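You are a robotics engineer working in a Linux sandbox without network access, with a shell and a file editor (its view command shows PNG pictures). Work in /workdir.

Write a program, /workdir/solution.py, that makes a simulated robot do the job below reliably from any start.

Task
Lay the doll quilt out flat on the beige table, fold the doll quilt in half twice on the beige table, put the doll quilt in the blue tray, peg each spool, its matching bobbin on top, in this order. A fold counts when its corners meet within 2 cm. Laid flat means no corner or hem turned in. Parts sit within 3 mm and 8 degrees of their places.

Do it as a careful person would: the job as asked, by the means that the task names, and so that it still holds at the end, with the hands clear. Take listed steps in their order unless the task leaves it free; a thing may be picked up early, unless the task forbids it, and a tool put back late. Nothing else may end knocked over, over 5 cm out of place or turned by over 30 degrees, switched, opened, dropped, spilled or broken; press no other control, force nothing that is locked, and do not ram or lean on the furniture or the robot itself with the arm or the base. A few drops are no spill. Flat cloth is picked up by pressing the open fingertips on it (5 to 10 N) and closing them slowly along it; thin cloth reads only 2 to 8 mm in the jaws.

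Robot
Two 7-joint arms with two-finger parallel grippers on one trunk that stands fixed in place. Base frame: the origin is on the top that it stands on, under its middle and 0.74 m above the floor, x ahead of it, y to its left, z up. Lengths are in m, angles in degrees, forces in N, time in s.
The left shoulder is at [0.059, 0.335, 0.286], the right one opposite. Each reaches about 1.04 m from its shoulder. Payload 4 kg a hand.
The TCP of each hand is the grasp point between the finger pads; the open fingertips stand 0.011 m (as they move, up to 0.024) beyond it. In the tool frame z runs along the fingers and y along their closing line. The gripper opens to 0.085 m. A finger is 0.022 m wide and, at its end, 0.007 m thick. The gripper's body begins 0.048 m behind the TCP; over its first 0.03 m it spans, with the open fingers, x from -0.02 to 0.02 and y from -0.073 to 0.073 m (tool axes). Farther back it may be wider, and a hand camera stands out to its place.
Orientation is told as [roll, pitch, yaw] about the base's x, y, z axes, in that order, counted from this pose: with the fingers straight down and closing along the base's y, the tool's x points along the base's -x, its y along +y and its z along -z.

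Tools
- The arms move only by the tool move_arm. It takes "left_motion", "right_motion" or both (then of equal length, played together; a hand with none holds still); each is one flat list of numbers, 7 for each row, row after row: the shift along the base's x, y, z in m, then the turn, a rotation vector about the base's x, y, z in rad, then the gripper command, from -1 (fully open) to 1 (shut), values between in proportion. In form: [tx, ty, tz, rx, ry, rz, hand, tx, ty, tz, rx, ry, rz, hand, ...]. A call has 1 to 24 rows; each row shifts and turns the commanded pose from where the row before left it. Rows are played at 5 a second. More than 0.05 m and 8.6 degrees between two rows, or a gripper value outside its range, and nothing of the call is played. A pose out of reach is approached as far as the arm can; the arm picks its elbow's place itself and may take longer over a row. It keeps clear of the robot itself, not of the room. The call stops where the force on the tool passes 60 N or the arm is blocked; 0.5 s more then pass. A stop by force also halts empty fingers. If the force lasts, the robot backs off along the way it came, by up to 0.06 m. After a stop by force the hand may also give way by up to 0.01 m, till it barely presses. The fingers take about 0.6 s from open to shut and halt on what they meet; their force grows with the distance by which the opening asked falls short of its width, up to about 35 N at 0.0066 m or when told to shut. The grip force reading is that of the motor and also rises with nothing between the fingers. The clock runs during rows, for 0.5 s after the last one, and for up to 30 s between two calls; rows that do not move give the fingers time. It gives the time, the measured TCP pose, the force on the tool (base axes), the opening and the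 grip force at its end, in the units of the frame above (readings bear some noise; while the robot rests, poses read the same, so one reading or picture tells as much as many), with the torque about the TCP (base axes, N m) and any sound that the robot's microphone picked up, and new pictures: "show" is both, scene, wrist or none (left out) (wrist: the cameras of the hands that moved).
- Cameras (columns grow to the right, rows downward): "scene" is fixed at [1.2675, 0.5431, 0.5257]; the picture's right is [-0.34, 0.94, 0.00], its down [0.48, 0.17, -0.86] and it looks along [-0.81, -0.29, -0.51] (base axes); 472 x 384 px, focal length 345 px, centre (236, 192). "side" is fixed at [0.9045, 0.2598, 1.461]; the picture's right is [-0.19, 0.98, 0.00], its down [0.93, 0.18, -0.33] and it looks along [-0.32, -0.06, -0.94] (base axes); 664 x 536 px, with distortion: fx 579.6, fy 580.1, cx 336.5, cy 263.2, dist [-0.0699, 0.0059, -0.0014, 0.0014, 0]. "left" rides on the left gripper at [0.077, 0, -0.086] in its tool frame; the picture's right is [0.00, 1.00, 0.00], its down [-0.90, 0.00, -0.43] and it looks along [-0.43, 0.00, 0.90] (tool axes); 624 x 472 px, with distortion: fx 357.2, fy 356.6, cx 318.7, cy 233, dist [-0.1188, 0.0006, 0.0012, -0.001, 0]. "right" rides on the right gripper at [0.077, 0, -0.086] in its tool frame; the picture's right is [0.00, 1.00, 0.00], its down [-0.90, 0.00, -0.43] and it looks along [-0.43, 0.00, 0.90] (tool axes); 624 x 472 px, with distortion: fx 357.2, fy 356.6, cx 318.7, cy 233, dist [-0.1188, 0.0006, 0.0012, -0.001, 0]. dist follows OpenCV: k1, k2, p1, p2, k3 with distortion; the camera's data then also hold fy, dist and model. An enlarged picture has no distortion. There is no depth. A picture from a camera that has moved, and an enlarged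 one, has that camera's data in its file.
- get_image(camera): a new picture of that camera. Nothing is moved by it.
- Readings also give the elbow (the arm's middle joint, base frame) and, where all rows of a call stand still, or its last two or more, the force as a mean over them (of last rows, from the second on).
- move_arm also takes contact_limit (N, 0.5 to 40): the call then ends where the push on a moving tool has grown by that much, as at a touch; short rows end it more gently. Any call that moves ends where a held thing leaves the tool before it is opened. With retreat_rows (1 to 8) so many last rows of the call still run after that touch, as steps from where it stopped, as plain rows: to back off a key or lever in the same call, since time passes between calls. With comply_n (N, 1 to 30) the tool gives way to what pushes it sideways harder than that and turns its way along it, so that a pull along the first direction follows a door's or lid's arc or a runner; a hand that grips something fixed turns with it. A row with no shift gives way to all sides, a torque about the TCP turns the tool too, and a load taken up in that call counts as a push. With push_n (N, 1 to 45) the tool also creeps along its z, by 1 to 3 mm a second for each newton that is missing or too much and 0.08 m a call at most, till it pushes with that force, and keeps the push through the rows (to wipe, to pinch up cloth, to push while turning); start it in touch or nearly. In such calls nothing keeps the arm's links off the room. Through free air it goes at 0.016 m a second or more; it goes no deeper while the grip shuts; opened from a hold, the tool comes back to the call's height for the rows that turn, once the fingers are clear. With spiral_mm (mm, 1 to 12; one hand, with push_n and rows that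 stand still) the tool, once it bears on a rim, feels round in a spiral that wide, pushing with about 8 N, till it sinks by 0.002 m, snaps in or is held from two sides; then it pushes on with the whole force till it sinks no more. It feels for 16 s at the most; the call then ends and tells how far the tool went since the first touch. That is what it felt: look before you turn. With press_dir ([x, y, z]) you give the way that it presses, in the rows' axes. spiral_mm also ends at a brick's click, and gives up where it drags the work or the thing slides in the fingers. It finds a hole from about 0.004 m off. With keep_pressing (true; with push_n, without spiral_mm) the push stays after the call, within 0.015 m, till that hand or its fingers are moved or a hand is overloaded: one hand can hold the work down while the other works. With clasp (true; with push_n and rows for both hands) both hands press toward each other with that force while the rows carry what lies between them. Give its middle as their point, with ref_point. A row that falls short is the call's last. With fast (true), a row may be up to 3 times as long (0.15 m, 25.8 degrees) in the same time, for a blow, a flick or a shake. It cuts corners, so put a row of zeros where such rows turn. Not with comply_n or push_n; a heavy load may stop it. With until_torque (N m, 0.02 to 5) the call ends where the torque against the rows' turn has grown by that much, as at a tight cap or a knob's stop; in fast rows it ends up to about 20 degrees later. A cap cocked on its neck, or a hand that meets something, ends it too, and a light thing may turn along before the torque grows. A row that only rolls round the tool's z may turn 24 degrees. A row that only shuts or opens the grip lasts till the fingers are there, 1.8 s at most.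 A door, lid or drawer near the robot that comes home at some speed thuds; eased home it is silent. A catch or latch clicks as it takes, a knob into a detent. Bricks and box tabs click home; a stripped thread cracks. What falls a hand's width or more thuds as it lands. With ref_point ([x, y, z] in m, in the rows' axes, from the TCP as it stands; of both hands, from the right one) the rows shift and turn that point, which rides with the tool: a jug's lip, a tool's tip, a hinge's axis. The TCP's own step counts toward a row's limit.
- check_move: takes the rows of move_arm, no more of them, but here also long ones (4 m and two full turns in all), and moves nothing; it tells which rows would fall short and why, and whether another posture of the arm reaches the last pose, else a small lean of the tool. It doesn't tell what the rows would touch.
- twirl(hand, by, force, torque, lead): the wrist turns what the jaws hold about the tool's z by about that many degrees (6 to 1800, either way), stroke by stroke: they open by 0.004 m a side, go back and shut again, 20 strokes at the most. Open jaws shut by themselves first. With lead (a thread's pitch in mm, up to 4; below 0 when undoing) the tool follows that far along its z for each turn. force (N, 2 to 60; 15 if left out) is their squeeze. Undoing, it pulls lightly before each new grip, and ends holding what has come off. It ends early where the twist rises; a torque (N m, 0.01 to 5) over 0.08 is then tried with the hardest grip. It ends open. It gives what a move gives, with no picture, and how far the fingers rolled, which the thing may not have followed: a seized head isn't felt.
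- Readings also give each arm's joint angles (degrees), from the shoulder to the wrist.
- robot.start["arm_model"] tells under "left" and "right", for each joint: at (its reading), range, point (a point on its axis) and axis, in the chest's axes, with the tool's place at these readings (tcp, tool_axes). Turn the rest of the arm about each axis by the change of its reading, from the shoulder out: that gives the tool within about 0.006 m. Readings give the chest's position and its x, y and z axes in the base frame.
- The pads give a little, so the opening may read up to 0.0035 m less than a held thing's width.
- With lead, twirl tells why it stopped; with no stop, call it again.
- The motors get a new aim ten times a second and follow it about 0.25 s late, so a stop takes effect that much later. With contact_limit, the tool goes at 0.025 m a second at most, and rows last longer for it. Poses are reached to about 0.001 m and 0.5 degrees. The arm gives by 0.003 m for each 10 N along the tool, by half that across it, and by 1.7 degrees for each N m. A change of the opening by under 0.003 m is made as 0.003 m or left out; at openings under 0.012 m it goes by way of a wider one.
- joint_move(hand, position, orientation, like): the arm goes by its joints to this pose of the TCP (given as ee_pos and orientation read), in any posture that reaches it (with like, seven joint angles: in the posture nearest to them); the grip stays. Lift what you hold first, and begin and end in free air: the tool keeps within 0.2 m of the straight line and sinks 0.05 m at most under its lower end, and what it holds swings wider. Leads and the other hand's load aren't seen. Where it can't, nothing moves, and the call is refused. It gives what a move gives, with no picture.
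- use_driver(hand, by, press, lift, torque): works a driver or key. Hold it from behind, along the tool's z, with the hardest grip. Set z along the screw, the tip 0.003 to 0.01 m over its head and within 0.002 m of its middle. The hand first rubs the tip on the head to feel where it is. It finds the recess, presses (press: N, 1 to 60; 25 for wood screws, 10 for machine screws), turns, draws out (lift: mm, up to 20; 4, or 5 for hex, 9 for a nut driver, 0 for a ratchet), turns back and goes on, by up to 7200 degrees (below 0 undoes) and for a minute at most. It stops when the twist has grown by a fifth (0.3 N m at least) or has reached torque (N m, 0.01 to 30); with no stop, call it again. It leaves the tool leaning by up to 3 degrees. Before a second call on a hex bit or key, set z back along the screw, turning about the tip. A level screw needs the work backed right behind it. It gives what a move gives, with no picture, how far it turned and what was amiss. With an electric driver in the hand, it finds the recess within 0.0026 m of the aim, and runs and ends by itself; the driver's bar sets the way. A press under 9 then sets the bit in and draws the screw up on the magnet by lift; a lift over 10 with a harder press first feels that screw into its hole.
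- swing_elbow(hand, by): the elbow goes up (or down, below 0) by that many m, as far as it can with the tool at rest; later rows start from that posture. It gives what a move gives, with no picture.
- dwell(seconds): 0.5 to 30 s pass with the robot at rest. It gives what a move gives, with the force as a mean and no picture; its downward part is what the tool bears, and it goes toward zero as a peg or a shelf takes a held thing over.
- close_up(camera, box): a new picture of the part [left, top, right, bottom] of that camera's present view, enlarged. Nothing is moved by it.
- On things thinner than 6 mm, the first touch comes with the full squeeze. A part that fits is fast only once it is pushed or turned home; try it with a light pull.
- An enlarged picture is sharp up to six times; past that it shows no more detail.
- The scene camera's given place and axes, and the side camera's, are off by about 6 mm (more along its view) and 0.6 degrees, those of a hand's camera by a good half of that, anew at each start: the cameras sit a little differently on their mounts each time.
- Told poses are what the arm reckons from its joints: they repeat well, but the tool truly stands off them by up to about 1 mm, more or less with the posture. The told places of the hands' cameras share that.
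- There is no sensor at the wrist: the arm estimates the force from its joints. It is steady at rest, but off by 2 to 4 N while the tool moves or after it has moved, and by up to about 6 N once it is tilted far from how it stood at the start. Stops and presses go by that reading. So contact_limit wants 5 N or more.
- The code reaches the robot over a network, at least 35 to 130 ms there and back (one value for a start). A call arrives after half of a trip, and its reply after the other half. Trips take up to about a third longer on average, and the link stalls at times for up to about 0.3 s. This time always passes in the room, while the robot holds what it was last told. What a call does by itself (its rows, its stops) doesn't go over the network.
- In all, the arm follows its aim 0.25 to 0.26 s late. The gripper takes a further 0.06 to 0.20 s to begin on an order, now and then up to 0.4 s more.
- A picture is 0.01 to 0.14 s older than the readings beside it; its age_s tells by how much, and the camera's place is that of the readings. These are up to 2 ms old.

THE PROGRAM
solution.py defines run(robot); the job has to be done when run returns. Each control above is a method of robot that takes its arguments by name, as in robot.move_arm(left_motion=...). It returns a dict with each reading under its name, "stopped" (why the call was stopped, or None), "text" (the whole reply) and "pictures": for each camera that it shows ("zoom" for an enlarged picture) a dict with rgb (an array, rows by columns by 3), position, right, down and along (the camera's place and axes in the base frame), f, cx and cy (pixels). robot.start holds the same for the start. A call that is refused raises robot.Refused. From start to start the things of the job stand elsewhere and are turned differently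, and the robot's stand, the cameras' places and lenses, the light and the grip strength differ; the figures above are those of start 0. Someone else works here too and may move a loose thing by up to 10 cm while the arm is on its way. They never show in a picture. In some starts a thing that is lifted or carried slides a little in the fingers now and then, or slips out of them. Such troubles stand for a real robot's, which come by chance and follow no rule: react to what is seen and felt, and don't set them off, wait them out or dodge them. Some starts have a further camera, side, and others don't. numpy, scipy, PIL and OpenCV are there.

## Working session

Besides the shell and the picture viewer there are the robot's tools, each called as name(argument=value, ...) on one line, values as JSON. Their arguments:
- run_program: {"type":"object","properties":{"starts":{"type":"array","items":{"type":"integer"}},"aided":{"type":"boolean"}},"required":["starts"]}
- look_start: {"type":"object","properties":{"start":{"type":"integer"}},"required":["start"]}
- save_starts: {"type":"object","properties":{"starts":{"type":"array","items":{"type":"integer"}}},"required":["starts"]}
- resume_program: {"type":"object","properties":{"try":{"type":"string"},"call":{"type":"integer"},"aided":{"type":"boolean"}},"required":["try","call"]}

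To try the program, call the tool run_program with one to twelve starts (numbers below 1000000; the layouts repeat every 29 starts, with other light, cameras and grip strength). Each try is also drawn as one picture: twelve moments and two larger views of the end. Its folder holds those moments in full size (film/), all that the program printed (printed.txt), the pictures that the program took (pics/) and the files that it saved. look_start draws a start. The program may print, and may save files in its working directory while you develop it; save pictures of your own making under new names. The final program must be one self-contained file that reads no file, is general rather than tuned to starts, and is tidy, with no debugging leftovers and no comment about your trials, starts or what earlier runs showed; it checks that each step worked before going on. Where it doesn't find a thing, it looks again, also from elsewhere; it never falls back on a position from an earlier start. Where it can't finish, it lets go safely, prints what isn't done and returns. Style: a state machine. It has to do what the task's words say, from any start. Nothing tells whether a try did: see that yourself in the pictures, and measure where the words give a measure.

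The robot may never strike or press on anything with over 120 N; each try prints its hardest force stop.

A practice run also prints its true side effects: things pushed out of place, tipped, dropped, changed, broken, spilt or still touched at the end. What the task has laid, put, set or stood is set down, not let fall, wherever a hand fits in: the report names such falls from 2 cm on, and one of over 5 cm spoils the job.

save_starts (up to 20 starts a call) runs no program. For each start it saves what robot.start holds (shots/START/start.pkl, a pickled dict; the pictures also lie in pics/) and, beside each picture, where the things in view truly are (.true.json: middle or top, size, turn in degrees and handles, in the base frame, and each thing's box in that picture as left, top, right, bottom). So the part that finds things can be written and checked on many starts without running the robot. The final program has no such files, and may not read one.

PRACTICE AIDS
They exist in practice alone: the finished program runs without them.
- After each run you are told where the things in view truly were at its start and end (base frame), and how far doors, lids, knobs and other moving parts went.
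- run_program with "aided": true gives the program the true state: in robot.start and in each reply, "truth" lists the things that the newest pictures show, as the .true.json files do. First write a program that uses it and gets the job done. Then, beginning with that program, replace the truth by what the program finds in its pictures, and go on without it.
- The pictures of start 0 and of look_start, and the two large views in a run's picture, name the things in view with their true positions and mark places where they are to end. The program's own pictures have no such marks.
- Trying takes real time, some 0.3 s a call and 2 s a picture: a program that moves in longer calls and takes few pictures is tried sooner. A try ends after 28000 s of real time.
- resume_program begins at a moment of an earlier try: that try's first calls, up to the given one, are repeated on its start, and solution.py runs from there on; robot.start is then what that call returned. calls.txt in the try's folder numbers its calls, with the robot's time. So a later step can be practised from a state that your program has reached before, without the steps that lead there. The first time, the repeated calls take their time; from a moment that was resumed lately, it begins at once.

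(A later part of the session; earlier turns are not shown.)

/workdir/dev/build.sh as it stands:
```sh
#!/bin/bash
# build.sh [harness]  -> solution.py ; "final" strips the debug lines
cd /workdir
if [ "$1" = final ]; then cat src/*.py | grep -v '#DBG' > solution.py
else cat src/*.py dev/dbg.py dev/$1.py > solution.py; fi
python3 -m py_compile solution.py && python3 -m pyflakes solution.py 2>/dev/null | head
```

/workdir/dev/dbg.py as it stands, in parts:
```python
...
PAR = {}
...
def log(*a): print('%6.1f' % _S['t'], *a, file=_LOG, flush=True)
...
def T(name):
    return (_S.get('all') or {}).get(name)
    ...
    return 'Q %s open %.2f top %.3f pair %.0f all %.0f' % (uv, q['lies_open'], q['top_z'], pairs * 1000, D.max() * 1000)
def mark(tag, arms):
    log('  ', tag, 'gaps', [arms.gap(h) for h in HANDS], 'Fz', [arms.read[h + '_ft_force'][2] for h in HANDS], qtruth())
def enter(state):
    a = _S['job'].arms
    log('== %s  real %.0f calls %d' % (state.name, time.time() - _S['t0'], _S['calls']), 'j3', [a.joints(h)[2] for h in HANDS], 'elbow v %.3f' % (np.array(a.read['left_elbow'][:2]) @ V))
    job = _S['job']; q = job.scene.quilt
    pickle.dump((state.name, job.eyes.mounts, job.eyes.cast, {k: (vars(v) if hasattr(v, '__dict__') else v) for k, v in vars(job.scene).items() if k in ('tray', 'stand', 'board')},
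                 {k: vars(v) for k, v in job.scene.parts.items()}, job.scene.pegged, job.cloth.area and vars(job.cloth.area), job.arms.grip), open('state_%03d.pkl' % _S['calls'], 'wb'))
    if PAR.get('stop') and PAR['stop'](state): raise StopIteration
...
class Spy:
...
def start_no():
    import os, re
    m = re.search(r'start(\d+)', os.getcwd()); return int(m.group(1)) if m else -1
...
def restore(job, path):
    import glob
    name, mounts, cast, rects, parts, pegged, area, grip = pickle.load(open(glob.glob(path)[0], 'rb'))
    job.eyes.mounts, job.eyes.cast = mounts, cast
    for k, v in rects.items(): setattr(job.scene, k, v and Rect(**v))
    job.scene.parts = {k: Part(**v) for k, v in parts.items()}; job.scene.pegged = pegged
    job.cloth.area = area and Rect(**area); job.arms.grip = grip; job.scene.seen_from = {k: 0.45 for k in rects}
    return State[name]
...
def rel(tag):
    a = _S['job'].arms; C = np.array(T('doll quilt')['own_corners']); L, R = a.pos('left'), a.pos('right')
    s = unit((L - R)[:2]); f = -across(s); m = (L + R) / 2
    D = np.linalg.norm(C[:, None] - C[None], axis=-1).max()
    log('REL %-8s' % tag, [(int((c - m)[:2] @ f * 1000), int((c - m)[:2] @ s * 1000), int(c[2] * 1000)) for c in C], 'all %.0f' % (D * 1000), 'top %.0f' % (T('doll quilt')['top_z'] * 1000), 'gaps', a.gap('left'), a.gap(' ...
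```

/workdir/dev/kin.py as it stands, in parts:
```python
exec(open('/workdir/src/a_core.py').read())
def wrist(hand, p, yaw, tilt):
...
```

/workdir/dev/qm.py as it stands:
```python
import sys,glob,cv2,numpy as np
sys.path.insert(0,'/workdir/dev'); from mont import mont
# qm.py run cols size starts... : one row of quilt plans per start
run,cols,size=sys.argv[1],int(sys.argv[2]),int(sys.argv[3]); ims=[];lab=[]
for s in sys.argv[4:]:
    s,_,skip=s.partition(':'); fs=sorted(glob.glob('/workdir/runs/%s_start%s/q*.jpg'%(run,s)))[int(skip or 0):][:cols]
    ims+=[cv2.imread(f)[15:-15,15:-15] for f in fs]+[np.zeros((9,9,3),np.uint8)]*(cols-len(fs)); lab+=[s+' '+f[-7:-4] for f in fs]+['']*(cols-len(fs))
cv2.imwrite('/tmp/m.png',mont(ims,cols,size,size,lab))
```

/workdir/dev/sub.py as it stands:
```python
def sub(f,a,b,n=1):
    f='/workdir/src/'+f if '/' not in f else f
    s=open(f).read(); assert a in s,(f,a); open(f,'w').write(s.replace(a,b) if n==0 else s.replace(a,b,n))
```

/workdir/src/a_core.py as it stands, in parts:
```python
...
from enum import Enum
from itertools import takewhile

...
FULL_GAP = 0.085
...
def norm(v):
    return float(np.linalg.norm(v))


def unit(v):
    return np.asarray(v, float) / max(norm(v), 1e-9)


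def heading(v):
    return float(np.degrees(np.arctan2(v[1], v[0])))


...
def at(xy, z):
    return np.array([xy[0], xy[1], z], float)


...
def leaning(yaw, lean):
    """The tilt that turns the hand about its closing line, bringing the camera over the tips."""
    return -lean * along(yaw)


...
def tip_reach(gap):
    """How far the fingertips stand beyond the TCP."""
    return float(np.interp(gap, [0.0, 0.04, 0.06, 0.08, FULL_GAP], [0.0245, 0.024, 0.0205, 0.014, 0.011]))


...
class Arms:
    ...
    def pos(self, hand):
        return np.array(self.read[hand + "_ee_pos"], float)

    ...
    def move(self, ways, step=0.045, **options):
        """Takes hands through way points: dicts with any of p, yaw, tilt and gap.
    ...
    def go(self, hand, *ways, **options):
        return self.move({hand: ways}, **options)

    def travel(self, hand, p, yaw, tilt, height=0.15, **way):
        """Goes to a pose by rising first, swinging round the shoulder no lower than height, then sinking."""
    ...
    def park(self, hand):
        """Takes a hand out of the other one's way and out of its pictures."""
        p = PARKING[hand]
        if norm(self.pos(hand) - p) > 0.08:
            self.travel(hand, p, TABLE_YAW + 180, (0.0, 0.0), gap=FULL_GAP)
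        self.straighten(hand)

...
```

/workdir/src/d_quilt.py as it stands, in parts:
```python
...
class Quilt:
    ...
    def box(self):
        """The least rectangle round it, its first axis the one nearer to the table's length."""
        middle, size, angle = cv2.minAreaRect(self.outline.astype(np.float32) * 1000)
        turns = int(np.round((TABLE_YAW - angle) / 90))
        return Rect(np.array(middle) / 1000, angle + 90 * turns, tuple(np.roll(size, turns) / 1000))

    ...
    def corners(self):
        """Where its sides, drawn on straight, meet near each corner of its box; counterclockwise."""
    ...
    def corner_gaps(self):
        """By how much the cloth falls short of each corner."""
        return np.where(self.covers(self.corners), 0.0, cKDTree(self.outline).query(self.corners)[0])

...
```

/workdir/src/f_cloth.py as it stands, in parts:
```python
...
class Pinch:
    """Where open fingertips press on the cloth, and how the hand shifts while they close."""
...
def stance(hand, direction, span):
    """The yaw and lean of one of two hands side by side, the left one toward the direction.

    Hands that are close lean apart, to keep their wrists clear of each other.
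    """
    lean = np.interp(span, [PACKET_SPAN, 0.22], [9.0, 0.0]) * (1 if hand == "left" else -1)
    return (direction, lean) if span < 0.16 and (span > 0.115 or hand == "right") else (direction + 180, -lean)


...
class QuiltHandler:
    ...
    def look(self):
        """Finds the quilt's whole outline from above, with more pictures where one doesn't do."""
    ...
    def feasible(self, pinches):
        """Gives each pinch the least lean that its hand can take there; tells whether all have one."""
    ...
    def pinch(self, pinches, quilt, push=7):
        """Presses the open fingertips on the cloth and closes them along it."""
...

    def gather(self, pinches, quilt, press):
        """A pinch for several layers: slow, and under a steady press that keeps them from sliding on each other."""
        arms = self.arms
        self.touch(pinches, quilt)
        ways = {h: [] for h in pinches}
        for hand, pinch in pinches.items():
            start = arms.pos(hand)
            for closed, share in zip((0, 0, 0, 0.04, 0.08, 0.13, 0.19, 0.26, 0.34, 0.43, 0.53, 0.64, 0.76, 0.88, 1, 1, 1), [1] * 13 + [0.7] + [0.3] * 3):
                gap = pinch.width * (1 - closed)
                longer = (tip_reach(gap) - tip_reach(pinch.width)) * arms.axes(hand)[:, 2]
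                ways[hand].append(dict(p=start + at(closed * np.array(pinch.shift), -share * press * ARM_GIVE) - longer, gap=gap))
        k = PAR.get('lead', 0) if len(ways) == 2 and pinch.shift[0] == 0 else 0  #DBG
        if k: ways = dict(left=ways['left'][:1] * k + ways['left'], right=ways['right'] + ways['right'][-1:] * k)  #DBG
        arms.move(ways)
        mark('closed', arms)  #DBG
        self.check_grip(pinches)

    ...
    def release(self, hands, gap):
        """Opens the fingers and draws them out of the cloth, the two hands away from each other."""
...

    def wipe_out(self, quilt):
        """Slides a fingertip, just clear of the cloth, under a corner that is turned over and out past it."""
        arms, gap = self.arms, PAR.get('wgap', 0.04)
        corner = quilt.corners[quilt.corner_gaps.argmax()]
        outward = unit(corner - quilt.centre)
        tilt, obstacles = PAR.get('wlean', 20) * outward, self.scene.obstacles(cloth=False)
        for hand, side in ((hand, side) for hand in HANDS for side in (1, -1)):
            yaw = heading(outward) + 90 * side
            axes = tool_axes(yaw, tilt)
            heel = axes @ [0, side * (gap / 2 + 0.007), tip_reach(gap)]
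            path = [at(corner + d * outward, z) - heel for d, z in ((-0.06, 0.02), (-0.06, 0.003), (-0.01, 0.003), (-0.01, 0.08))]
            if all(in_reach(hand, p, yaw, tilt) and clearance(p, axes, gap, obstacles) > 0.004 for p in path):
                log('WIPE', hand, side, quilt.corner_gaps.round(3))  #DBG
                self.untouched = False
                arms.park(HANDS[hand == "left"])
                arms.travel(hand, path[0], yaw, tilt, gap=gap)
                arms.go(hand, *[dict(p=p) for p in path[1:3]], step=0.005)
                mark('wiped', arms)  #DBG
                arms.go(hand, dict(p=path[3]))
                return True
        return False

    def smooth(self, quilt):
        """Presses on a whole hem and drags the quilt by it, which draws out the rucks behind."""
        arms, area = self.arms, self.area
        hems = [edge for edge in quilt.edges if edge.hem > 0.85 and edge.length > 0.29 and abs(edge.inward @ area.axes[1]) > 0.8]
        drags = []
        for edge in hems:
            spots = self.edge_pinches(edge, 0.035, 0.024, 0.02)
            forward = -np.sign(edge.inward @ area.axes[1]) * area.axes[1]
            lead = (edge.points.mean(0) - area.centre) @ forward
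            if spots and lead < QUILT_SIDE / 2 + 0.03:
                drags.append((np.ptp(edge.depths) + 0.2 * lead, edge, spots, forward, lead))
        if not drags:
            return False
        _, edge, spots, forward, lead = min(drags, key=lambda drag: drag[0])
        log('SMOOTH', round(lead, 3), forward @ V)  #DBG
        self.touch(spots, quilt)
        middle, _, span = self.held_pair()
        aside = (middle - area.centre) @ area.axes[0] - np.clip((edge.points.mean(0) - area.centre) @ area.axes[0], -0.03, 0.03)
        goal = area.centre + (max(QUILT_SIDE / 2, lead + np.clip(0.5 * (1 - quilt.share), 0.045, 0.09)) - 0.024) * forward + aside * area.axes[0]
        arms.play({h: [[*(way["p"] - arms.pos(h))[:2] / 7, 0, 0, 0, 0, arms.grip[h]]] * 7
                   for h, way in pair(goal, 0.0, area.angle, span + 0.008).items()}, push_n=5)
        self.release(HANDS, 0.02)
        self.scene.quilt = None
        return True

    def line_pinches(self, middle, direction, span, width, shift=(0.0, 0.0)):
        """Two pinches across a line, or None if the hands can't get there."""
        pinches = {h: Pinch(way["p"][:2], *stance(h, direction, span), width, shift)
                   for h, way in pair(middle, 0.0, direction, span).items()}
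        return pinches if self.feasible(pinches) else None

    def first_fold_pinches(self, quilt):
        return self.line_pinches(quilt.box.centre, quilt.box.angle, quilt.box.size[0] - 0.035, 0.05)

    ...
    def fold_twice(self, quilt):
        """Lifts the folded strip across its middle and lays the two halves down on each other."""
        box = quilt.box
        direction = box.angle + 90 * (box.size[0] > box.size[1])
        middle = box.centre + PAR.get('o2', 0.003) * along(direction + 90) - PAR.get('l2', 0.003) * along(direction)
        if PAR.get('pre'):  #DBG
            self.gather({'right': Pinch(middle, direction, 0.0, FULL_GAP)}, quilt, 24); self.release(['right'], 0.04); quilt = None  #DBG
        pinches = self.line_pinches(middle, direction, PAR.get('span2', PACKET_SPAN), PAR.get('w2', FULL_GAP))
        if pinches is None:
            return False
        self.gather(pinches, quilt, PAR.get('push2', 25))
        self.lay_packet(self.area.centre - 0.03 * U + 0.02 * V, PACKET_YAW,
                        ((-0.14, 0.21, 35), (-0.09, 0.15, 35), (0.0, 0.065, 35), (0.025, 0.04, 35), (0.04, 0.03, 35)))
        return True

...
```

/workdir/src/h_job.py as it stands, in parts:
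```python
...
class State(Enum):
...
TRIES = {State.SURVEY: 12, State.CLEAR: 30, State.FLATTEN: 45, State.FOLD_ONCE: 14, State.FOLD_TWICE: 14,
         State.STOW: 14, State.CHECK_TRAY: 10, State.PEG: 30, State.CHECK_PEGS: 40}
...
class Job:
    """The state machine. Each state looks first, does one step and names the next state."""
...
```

```bash
cd /workdir; dev/fl.sh 051; grep -v -e pic -e mount -e drift runs/051_start23/log.txt | cut -c1-200; python3 dev/qm.py 051 6 310 23; cp /tmp/m.png /tmp/m1.png
```

```text
051_start23: .98 L(.331,1.0) .77 L(.279,1.0) .89 S .99 W .97 S .98 W 305.8 END real 376 calls 73
 152.2 == FLATTEN  real 4 calls 0 j3 [18.2, -31.2] elbow v -0.095
 156.8 quilt area 0.984 flat False box [0.3368 0.3357] 45.2 hem 0.97 Q [(602, -30, 1), (603, -361, 9), (269, -361, 1), (289, -50, 1)] open 1.00 top 0.015 pair 331 all 469
 156.8 SPREAD 0.331 1.0 [(np.float64(0.58), np.float64(-0.326), np.float64(0.0)), (np.float64(0.296), np.float64(-0.327), np.float64(0.0))]
 164.0    touch gaps [0.05, 0.05] Fz [1.2, 2.0] Q [(602, -30, 1), (603, -361, 9), (270, -361, 1), (289, -50, 1)] open 1.00 top 0.014 pair 331 all 468
 166.1    closed gaps [0.0027, 0.0037] Fz [9.6, 7.3] Q [(602, -30, 1), (604, -322, 5), (278, -309, 16), (289, -52, 1)] open 0.87 top 0.020 pair 292 all 427
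 169.8    carried gaps [0.002, 0.0024] Fz [-0.2, 1.1] Q [(598, -374, 86), (602, -359, 359), (277, -345, 376), (334, -383, 113)] open 0.11 top 0.384 pair 273 all 433
 171.2 stretch 0.284 0.294
 176.9    carried gaps [0.002, 0.0027] Fz [0.4, 3.2] Q [(606, -310, 5), (604, -88, 6), (272, -73, 14), (292, -281, 25)] open 0.78 top 0.030 pair 223 all 410
 181.2    released gaps [0.0503, 0.05] Fz [0.4, 0.7] Q [(606, -310, 4), (589, -91, 8), (274, -96, 4), (290, -284, 24)] open 0.79 top 0.031 pair 220 all 395
 181.2 == FLATTEN  real 84 calls 15 j3 [17.4, -28.2] elbow v 0.070
 184.5 quilt area 0.775 flat False box [0.3377 0.273 ] 44.4 hem 0.71 Q [(606, -310, 4), (589, -91, 8), (274, -96, 4), (290, -284, 24)] open 0.79 top 0.031 pair 220 all 395
 184.5 SPREAD 0.279 1.0 [(np.float64(0.581), np.float64(-0.274), np.float64(0.0)), (np.float64(0.349), np.float64(-0.271), np.float64(0.0))]
 192.3    touch gaps [0.0503, 0.05] Fz [1.3, 2.6] Q [(606, -310, 2), (590, -91, 8), (274, -96, 4), (291, -284, 24)] open 0.79 top 0.031 pair 221 all 395
 194.4    closed gaps [0.0024, 0.0024] Fz [8.0, 6.5] Q [(607, -272, 0), (589, -91, 8), (274, -96, 4), (301, -263, 28)] open 0.68 top 0.031 pair 182 all 377
 199.8    carried gaps [0.0024, 0.002] Fz [0.2, 1.9] Q [(604, -34, 353), (593, -44, 81), (291, -28, 81), (309, -11, 377)] open 0.12 top 0.383 pair 297 all 414
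 201.1 stretch 0.232 0.243
 206.8    carried gaps [0.0024, 0.002] Fz [0.0, 0.3] Q [(602, -304, 3), (600, -51, 1), (269, -53, 1), (308, -282, 12)] open 0.78 top 0.024 pair 253 all 417
 213.3    released gaps [0.0503, 0.0507] Fz [-0.8, 1.4] Q [(600, -359, 1), (600, -51, 1), (270, -54, 1), (291, -359, 23)] open 0.91 top 0.029 pair 308 all 449
 213.3 == FLATTEN  real 199 calls 32 j3 [15.8, -22.9] elbow v -0.093
 218.3 quilt area 0.898 flat False box [0.3441 0.3183] 47.7 hem 0.90 Q [(600, -359, 1), (600, -51, 1), (270, -54, 1), (291, -359, 23)] open 0.91 top 0.029 pair 308 all 449
 218.3 SMOOTH 0.133 1.0
 225.1    touch gaps [0.0201, 0.0204] Fz [0.2, 1.9] Q [(600, -359, 1), (600, -51, 1), (269, -53, 1), (291, -359, 23)] open 0.92 top 0.029 pair 308 all 450
 230.2    released gaps [0.0201, 0.0204] Fz [-0.8, 1.8] Q [(605, -332, 1), (605, 0, 1), (269, 1, 1), (291, -308, 25)] open 1.00 top 0.025 pair 332 all 473
 230.2 == FLATTEN  real 233 calls 43 j3 [15.3, -25.7] elbow v 0.103
 233.6 quilt area 0.991 flat False box [0.3379 0.3352] 45.0 hem 0.99 Q [(605, -332, 1), (605, 0, 1), (269, 1, 1), (291, -308, 25)] open 1.00 top 0.025 pair 332 all 473
 233.6 WIPE left 1 [0.003 0.002 0.019 0.004]
 250.4    wiped gaps [0.0405, 0.0853] Fz [-0.6, 0.2] Q [(595, -342, 1), (591, -11, 1), (259, -11, 1), (269, -332, 21)] open 1.00 top 0.021 pair 331 all 472
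 251.4 == FLATTEN  real 261 calls 51 j3 [-40.4, -5.8] elbow v -0.036
 263.0 quilt area 0.977 flat False box [0.3366 0.334 ] 45.8 hem 0.99 Q [(578, -362, 1), (571, -30, 1), (238, -33, 1), (289, -320, 5)] open 1.00 top 0.013 pair 332 all 473
 263.0 SMOOTH 0.152 1.0
 269.6    touch gaps [0.0201, 0.0197] Fz [-0.2, 2.0] Q [(578, -362, 1), (571, -30, 1), (238, -33, 1), (289, -320, 4)] open 1.00 top 0.012 pair 332 all 473
 275.3    released gaps [0.0201, 0.0197] Fz [-1.0, 0.9] Q [(602, -321, 1), (604, 11, 1), (267, 13, 1), (315, -275, 3)] open 0.99 top 0.012 pair 332 all 473
 275.3 == FLATTEN  real 314 calls 63 j3 [15.5, -24.0] elbow v 0.108
 278.9 quilt area 0.987 flat False box [0.3386 0.3357] 44.7 hem 0.99 Q [(602, -321, 1), (604, 11, 1), (267, 13, 1), (315, -275, 3)] open 0.99 top 0.012 pair 332 all 473
 278.9 WIPE left 1 [0.003 0.003 0.037 0.005]
 296.3    wiped gaps [0.0401, 0.0853] Fz [-1.6, -0.3] Q [(602, -321, 1), (604, 11, 1), (267, 13, 1), (286, -303, 11)] open 1.00 top 0.011 pair 332 all 473
 305.8 END real 376 calls 73 Q [(602, -321, 1), (604, 11, 1), (267, 13, 1), (288, -299, 17)] open 1.00 top 0.017 pair 332 all 473
```

View /tmp/m1.png

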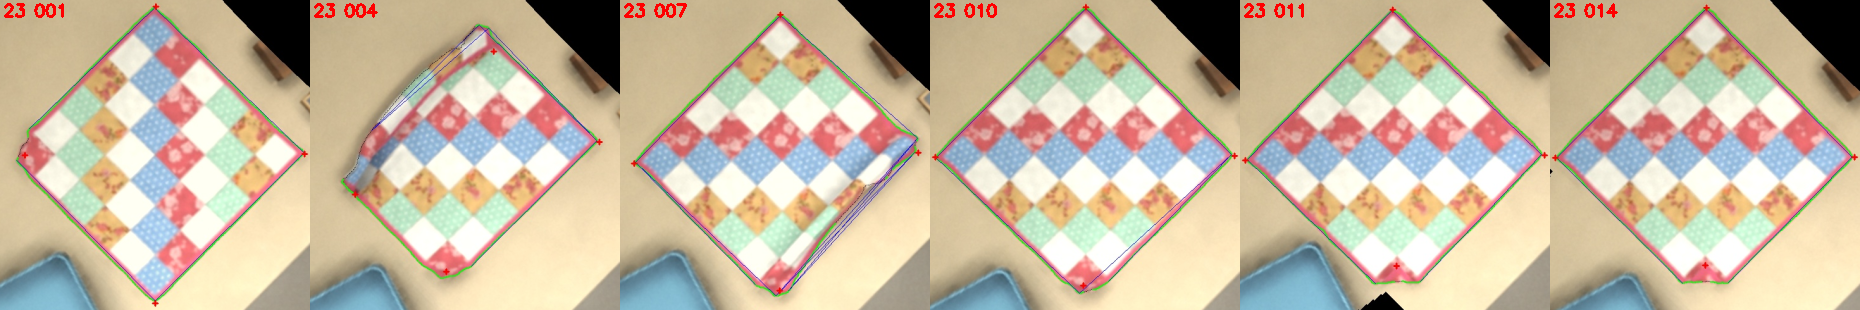

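```bash
cd /workdir; cat > /tmp/p.py <<'E'
s=open('src/f_cloth.py').read()
a=s.index("    def wipe_out(self, quilt):"); b=s.index("    def smooth(self, quilt):")
s=s[:a]+'''    def wipe_out(self, quilt):
        """Turns out a corner that lies over: the shut fingertips slide under it, lift it over and press it down."""
        arms, flap = self.arms, quilt.corner_gaps.max()
        corner = quilt.corners[quilt.corner_gaps.argmax()]
        inward = unit(quilt.centre - corner)
        for hand, turn in ((hand, turn) for hand in HANDS for turn in (0, 180)):
            spot = Pinch(corner + 0.011 * inward, heading(inward) + turn, 0.0, 0.0)
            if self.feasible({hand: spot}) and abs(spot.lean) < 5:
                break
        else:
            return False
        log('WIPE', hand, turn, quilt.corner_gaps.round(3))  #DBG
        arc = [(2 * flap + 0.02, 0.03), (2 * flap + 0.02, 0.003), (1.8 * flap, 0.003), (1.5 * flap, 0.55 * flap),
               (flap, 0.7 * flap), (0.4 * flap, 0.55 * flap), (-0.006, 0.004)]
        ways = [dict(p=at(spot.xy + d * inward, z + tip_reach(0.0))) for d, z in arc]
        self.untouched = False
        arms.park(HANDS[hand == "left"])
        arms.travel(hand, ways[0]["p"], spot.yaw, leaning(spot.yaw, spot.lean), gap=0.0)
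        for way in ways[1:]: arms.go(hand, way, step=0.006); mark('arc', arms)  #DBG
        arms.go(hand, *ways[1:], step=0.006) if 0 else None
        arms.go(hand, dict(p=at(arms.pos(hand), 0.01)), step=0.005, contact_limit=5)
        mark('wiped', arms)  #DBG
        arms.go(hand, dict(p=at(arms.pos(hand), 0.1)))
        mark('up', arms)  #DBG
        return True

'''+s[b:]
open('src/f_cloth.py','w').write(s)
E
python3 /tmp/p.py
cat > dev/x6.py <<'E'

def run(robot):
    job = _S['job'] = Job(Spy(robot)); cloth = job.cloth
    restore(job, '/workdir/runs/051_start23/state_043.pkl')
    try:
        for _ in range(2):
            q = cloth.look(); cloth.wipe_out(q)
        q = cloth.look(); log(q.corner_gaps)
    except Exception: log(traceback.format_exc())
E
dev/build.sh x6; head -c 600 runs/051_start23/calls.txt; sed -n '40,46p;112,118p' runs/051_start23/calls.txt | cut -c1-120; wc -l runs/051_start23/calls.txt
```

```text
1 4.3 s move_arm
2 4.4 s get_image
3 7.5 s move_arm
4 7.5 s get_image
5 12.9 s move_arm
6 12.9 s get_image
7 17.4 s move_arm
8 17.4 s get_image
9 19.2 s move_arm
10 19.3 s get_image
11 22.0 s move_arm
12 22.0 s get_image
13 22.8 s move_arm
14 25.2 s move_arm
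15 26.7 s move_arm
16 31.1 s move_arm
17 33.0 s move_arm
18 34.7 s move_arm
19 36.2 s move_arm
20 38.4 s move_arm
21 38.5 s get_image
22 43.7 s move_arm
23 43.8 s get_image
24 44.8 s move_arm
25 46.3 s move_arm
26 53.5 s move_arm
27 58.9 s move_arm
28 61.2 s move_arm
29 66.0 s move_arm
30 68.3 s move_arm
31 72.5 s move_arm
32 76.7 s move_a40 88.2 s move_arm
41 92.4 s move_arm
42 93.8 s move_arm
43 99.5 s move_arm
44 100.7 s move_arm
45 102.2 s move_arm
46 104.7 s move_arm
112 225.1 s move_arm
113 227.1 s move_arm
114 228.2 s move_arm
115 230.2 s move_arm
116 231.8 s move_arm
117 233.6 s move_arm
118 233.6 s get_image
145 runs/051_start23/calls.txt
```

resume_program(try="051_start23", call=115, aided=true)

```text
start 23: the program ran to its end; ended at 286 s after 29 calls; force stops 0; side effects: none; picture: runs/052_start23/film.png
truly, at the start (base frame, m): doll quilt middle [0.528, 0.452, 0.019], its own corners [[0.562, 0.46, 0.001], [0.578, 0.383, 0.001], [0.394, 0.448, 0.001], [0.484, 0.609, 0.001]], 31% lying open; beige table top [0.172, 0.082, 0.0], turned 45.0 degrees; basket top [0.254, -0.142, 0.004], turned 28.0 degrees; peg stand middle [0.678, 0.351, 0.042], turned 36.0 degrees; teal quilting spool middle [0.473, 0.231, 0.022], turned -85.0 degrees; teal bobbin middle [0.759, 0.156, 0.01], turned 28.0 degrees; orange quilting spool middle [0.789, 0.306, 0.03], turned 41.0 degrees; orange bobbin middle [0.793, 0.238, 0.014], turned 41.0 degrees; blue tray middle [0.254, -0.142, 0.02], turned 28.0 degrees
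truly, at the end (base frame, m): doll quilt middle [0.428, 0.178, 0.001], its own corners [[0.663, 0.178, 0.001], [0.427, 0.414, 0.001], [0.19, 0.174, 0.001], [0.425, -0.052, 0.018]], 100% lying open; beige table top [0.172, 0.082, 0.0], turned 45.0 degrees; basket top [0.254, -0.142, 0.004], turned 28.0 degrees; peg stand middle [0.678, 0.351, 0.042], turned 36.0 degrees; teal quilting spool middle [0.359, 0.709, 0.022], turned -21.0 degrees; teal bobbin middle [0.759, 0.156, 0.01], turned 28.0 degrees; orange quilting spool middle [0.789, 0.306, 0.03], turned 41.0 degrees; orange bobbin middle [0.793, 0.238, 0.014], turned 41.0 degrees
```

```bash
cd /workdir; grep -v -e pic -e mount -e drift runs/052_start23/log.txt | cut -c1-200
```

```text
 234.3 quilt area 0.989 flat False box [0.3372 0.335 ] 45.0 hem 0.99 Q [(605, -332, 1), (605, 0, 1), (269, 1, 1), (291, -308, 25)] open 1.00 top 0.025 pair 332 all 473
 234.3 WIPE left 0 [0.004 0.002 0.019 0.004]
 245.8    arc gaps [0.0, 0.0853] Fz [-1.3, 0.4] Q [(605, -332, 1), (605, 0, 1), (269, 1, 1), (293, -307, 25)] open 1.00 top 0.025 pair 332 all 473
 247.2    arc gaps [0.0, 0.0853] Fz [0.2, 0.4] Q [(605, -332, 1), (605, 0, 1), (269, 1, 1), (293, -307, 25)] open 1.00 top 0.025 pair 332 all 473
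 248.1    arc gaps [0.0, 0.0853] Fz [-0.2, 0.4] Q [(605, -332, 1), (605, 0, 1), (269, 1, 1), (291, -309, 25)] open 1.00 top 0.025 pair 332 all 473
 249.1    arc gaps [0.0, 0.0853] Fz [-0.2, 0.4] Q [(605, -332, 1), (605, 0, 1), (269, 1, 1), (283, -317, 25)] open 1.00 top 0.025 pair 332 all 473
 250.2    arc gaps [0.0, 0.0853] Fz [0.3, 0.4] Q [(605, -333, 1), (603, -2, 1), (269, 1, 1), (276, -326, 22)] open 1.00 top 0.022 pair 331 all 473
 251.4    arc gaps [0.0, 0.0853] Fz [-0.9, 0.4] Q [(595, -342, 1), (594, -10, 1), (261, -8, 1), (267, -337, 14)] open 1.00 top 0.014 pair 332 all 472
 252.6    wiped gaps [0.0, 0.0853] Fz [0.5, 0.4] Q [(595, -341, 2), (593, -11, 1), (260, -9, 1), (265, -337, 10)] open 1.00 top 0.010 pair 330 all 472
 254.3    up gaps [0.0, 0.0853] Fz [0.2, 0.4] Q [(592, -344, 1), (590, -14, 1), (257, -12, 1), (260, -341, 16)] open 1.00 top 0.016 pair 330 all 472
 263.1 quilt area 0.991 flat True box [0.3373 0.3359] 45.0 hem 1.00 Q [(592, -344, 1), (590, -14, 1), (257, -12, 1), (260, -341, 17)] open 1.00 top 0.017 pair 330 all 472
 263.1 WIPE left 0 [0.003 0.002 0.003 0.003]
 272.8    arc gaps [0.0, 0.0853] Fz [-0.2, 0.8] Q [(592, -344, 1), (590, -14, 1), (257, -12, 1), (260, -341, 17)] open 1.00 top 0.017 pair 330 all 472
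 274.1    arc gaps [0.0, 0.0853] Fz [-0.6, 0.8] Q [(593, -344, 1), (595, -10, 1), (257, -11, 1), (262, -338, 17)] open 1.00 top 0.017 pair 334 all 473
 274.9    arc gaps [0.0, 0.0853] Fz [-1.1, 0.8] Q [(595, -343, 1), (595, -8, 1), (257, -11, 1), (264, -337, 18)] open 1.00 top 0.018 pair 334 all 473
 275.6    arc gaps [0.0, 0.0853] Fz [-0.9, 0.8] Q [(595, -343, 1), (595, -8, 1), (257, -11, 1), (264, -337, 18)] open 1.00 top 0.018 pair 334 all 473
 276.4    arc gaps [0.0, 0.0853] Fz [-1.7, 0.8] Q [(595, -343, 1), (595, -8, 1), (257, -11, 1), (264, -337, 18)] open 1.00 top 0.018 pair 334 all 473
 277.3    arc gaps [0.0, 0.0853] Fz [-1.4, 0.8] Q [(595, -343, 1), (595, -9, 1), (257, -11, 1), (264, -337, 18)] open 1.00 top 0.018 pair 334 all 473
 278.4    wiped gaps [0.0, 0.0853] Fz [0.2, 0.7] Q [(595, -343, 1), (595, -8, 0), (257, -11, 1), (264, -337, 18)] open 1.00 top 0.018 pair 334 all 473
 279.4    up gaps [0.0, 0.0853] Fz [0.1, 0.8] Q [(595, -343, 1), (595, -9, 1), (257, -11, 1), (264, -337, 18)] open 1.00 top 0.018 pair 334 all 473
 285.5 quilt area 0.997 flat True box [0.3373 0.3357] 45.3 hem 1.00 Q [(595, -343, 1), (595, -9, 1), (257, -11, 1), (264, -337, 18)] open 1.00 top 0.018 pair 334 all 473
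 285.5 [0.00211018 0.00243641 0.00412858 0.00400918]
```

```bash
cd /workdir; cat > /tmp/p.py <<'E'
exec(open('dev/sub.py').read())
F='f_cloth.py'
sub(F,'''        for way in ways[1:]: arms.go(hand, way, step=0.006); mark('arc', arms)  #DBG
        arms.go(hand, *ways[1:], step=0.006) if 0 else None
''','''        arms.go(hand, *ways[1:], step=0.006)
''')
sub(F,"(flap, 0.7 * flap), (0.4 * flap, 0.55 * flap), (-0.006, 0.004)]","(flap, 0.7 * flap), (-0.008, 0.55 * flap)]")
sub(F,"        mark('up', arms)  #DBG\n","")
sub(F,"for hand, turn in ((hand, turn) for hand in HANDS for turn in (0, 180)):","for hand, turn in product(HANDS[::-1], (0, 180)):")
sub('a_core.py','import takewhile','import product, takewhile')
sub(F,'''        return self.line_pinches(quilt.box.centre, quilt.box.angle, quilt.box.size[0] - 0.035, 0.05)''',
'''        corners = quilt.corners
        left, right = corners[[0, 3]].mean(0), corners[[1, 2]].mean(0)
        return self.line_pinches((left + right) / 2, heading(left - right), norm(left - right) - 0.033, 0.05)''')
sub(F,'''    def gather(self, pinches, quilt, press):
        """A pinch for several layers: slow, and under a steady press that keeps them from sliding on each other."""''',
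'''    def gather(self, pinches, quilt, press, lead=0):
        """A pinch for several layers: slow, and under a steady press that keeps them from sliding on each other.

        The right hand is ahead of the left one by lead steps.
        """''')
sub(F,'''        k = PAR.get('lead', 0) if len(ways) == 2 and pinch.shift[0] == 0 else 0  #DBG
        if k: ways = dict(left=ways['left'][:1] * k + ways['left'], right=ways['right'] + ways['right'][-1:] * k)  #DBG
        arms.move(ways)
''','''        arms.move(dict(left=ways["left"][:1] * lead + ways["left"], right=ways["right"] + ways["right"][-1:] * lead))
''')
sub(F,'''        if PAR.get('pre'):  #DBG
            self.gather({'right': Pinch(middle, direction, 0.0, FULL_GAP)}, quilt, 24); self.release(['right'], 0.04); quilt = None  #DBG
''','')
sub(F,"self.gather(pinches, quilt, PAR.get('push2', 25))","self.gather(pinches, quilt, PAR.get('push2', 25), lead=PAR.get('lead', 4))")
sub(F,"if span < 0.16 and (span > 0.115 or hand == \"right\") else","if span < 0.16 else")
sub('dev/dbg.py',"def mark(tag, arms):\n","def mark(tag, arms):\n    if _S.get('state') in (State.FOLD_ONCE, State.FOLD_TWICE, State.STOW) and T('doll quilt'): rel(tag)\n")
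sub('dev/dbg.py',"    a = _S['job'].arms\n    log('== ","    a = _S['job'].arms; _S['state'] = state\n    log('== ")
E
python3 /tmp/p.py
cat > dev/r_all.py <<'E'

def run(robot):
    TRIES.update({State.FLATTEN: 20, State.FOLD_ONCE: 2, State.FOLD_TWICE: 2, State.STOW: 2, State.PEG: 0})
    PAR.update(tol=0.03, o2=(0.003, 0.007)[start_no() % 2])
    go(robot)
E
dev/build.sh r_all; cp -r src bak/src_053
```

```text
(no output)
```

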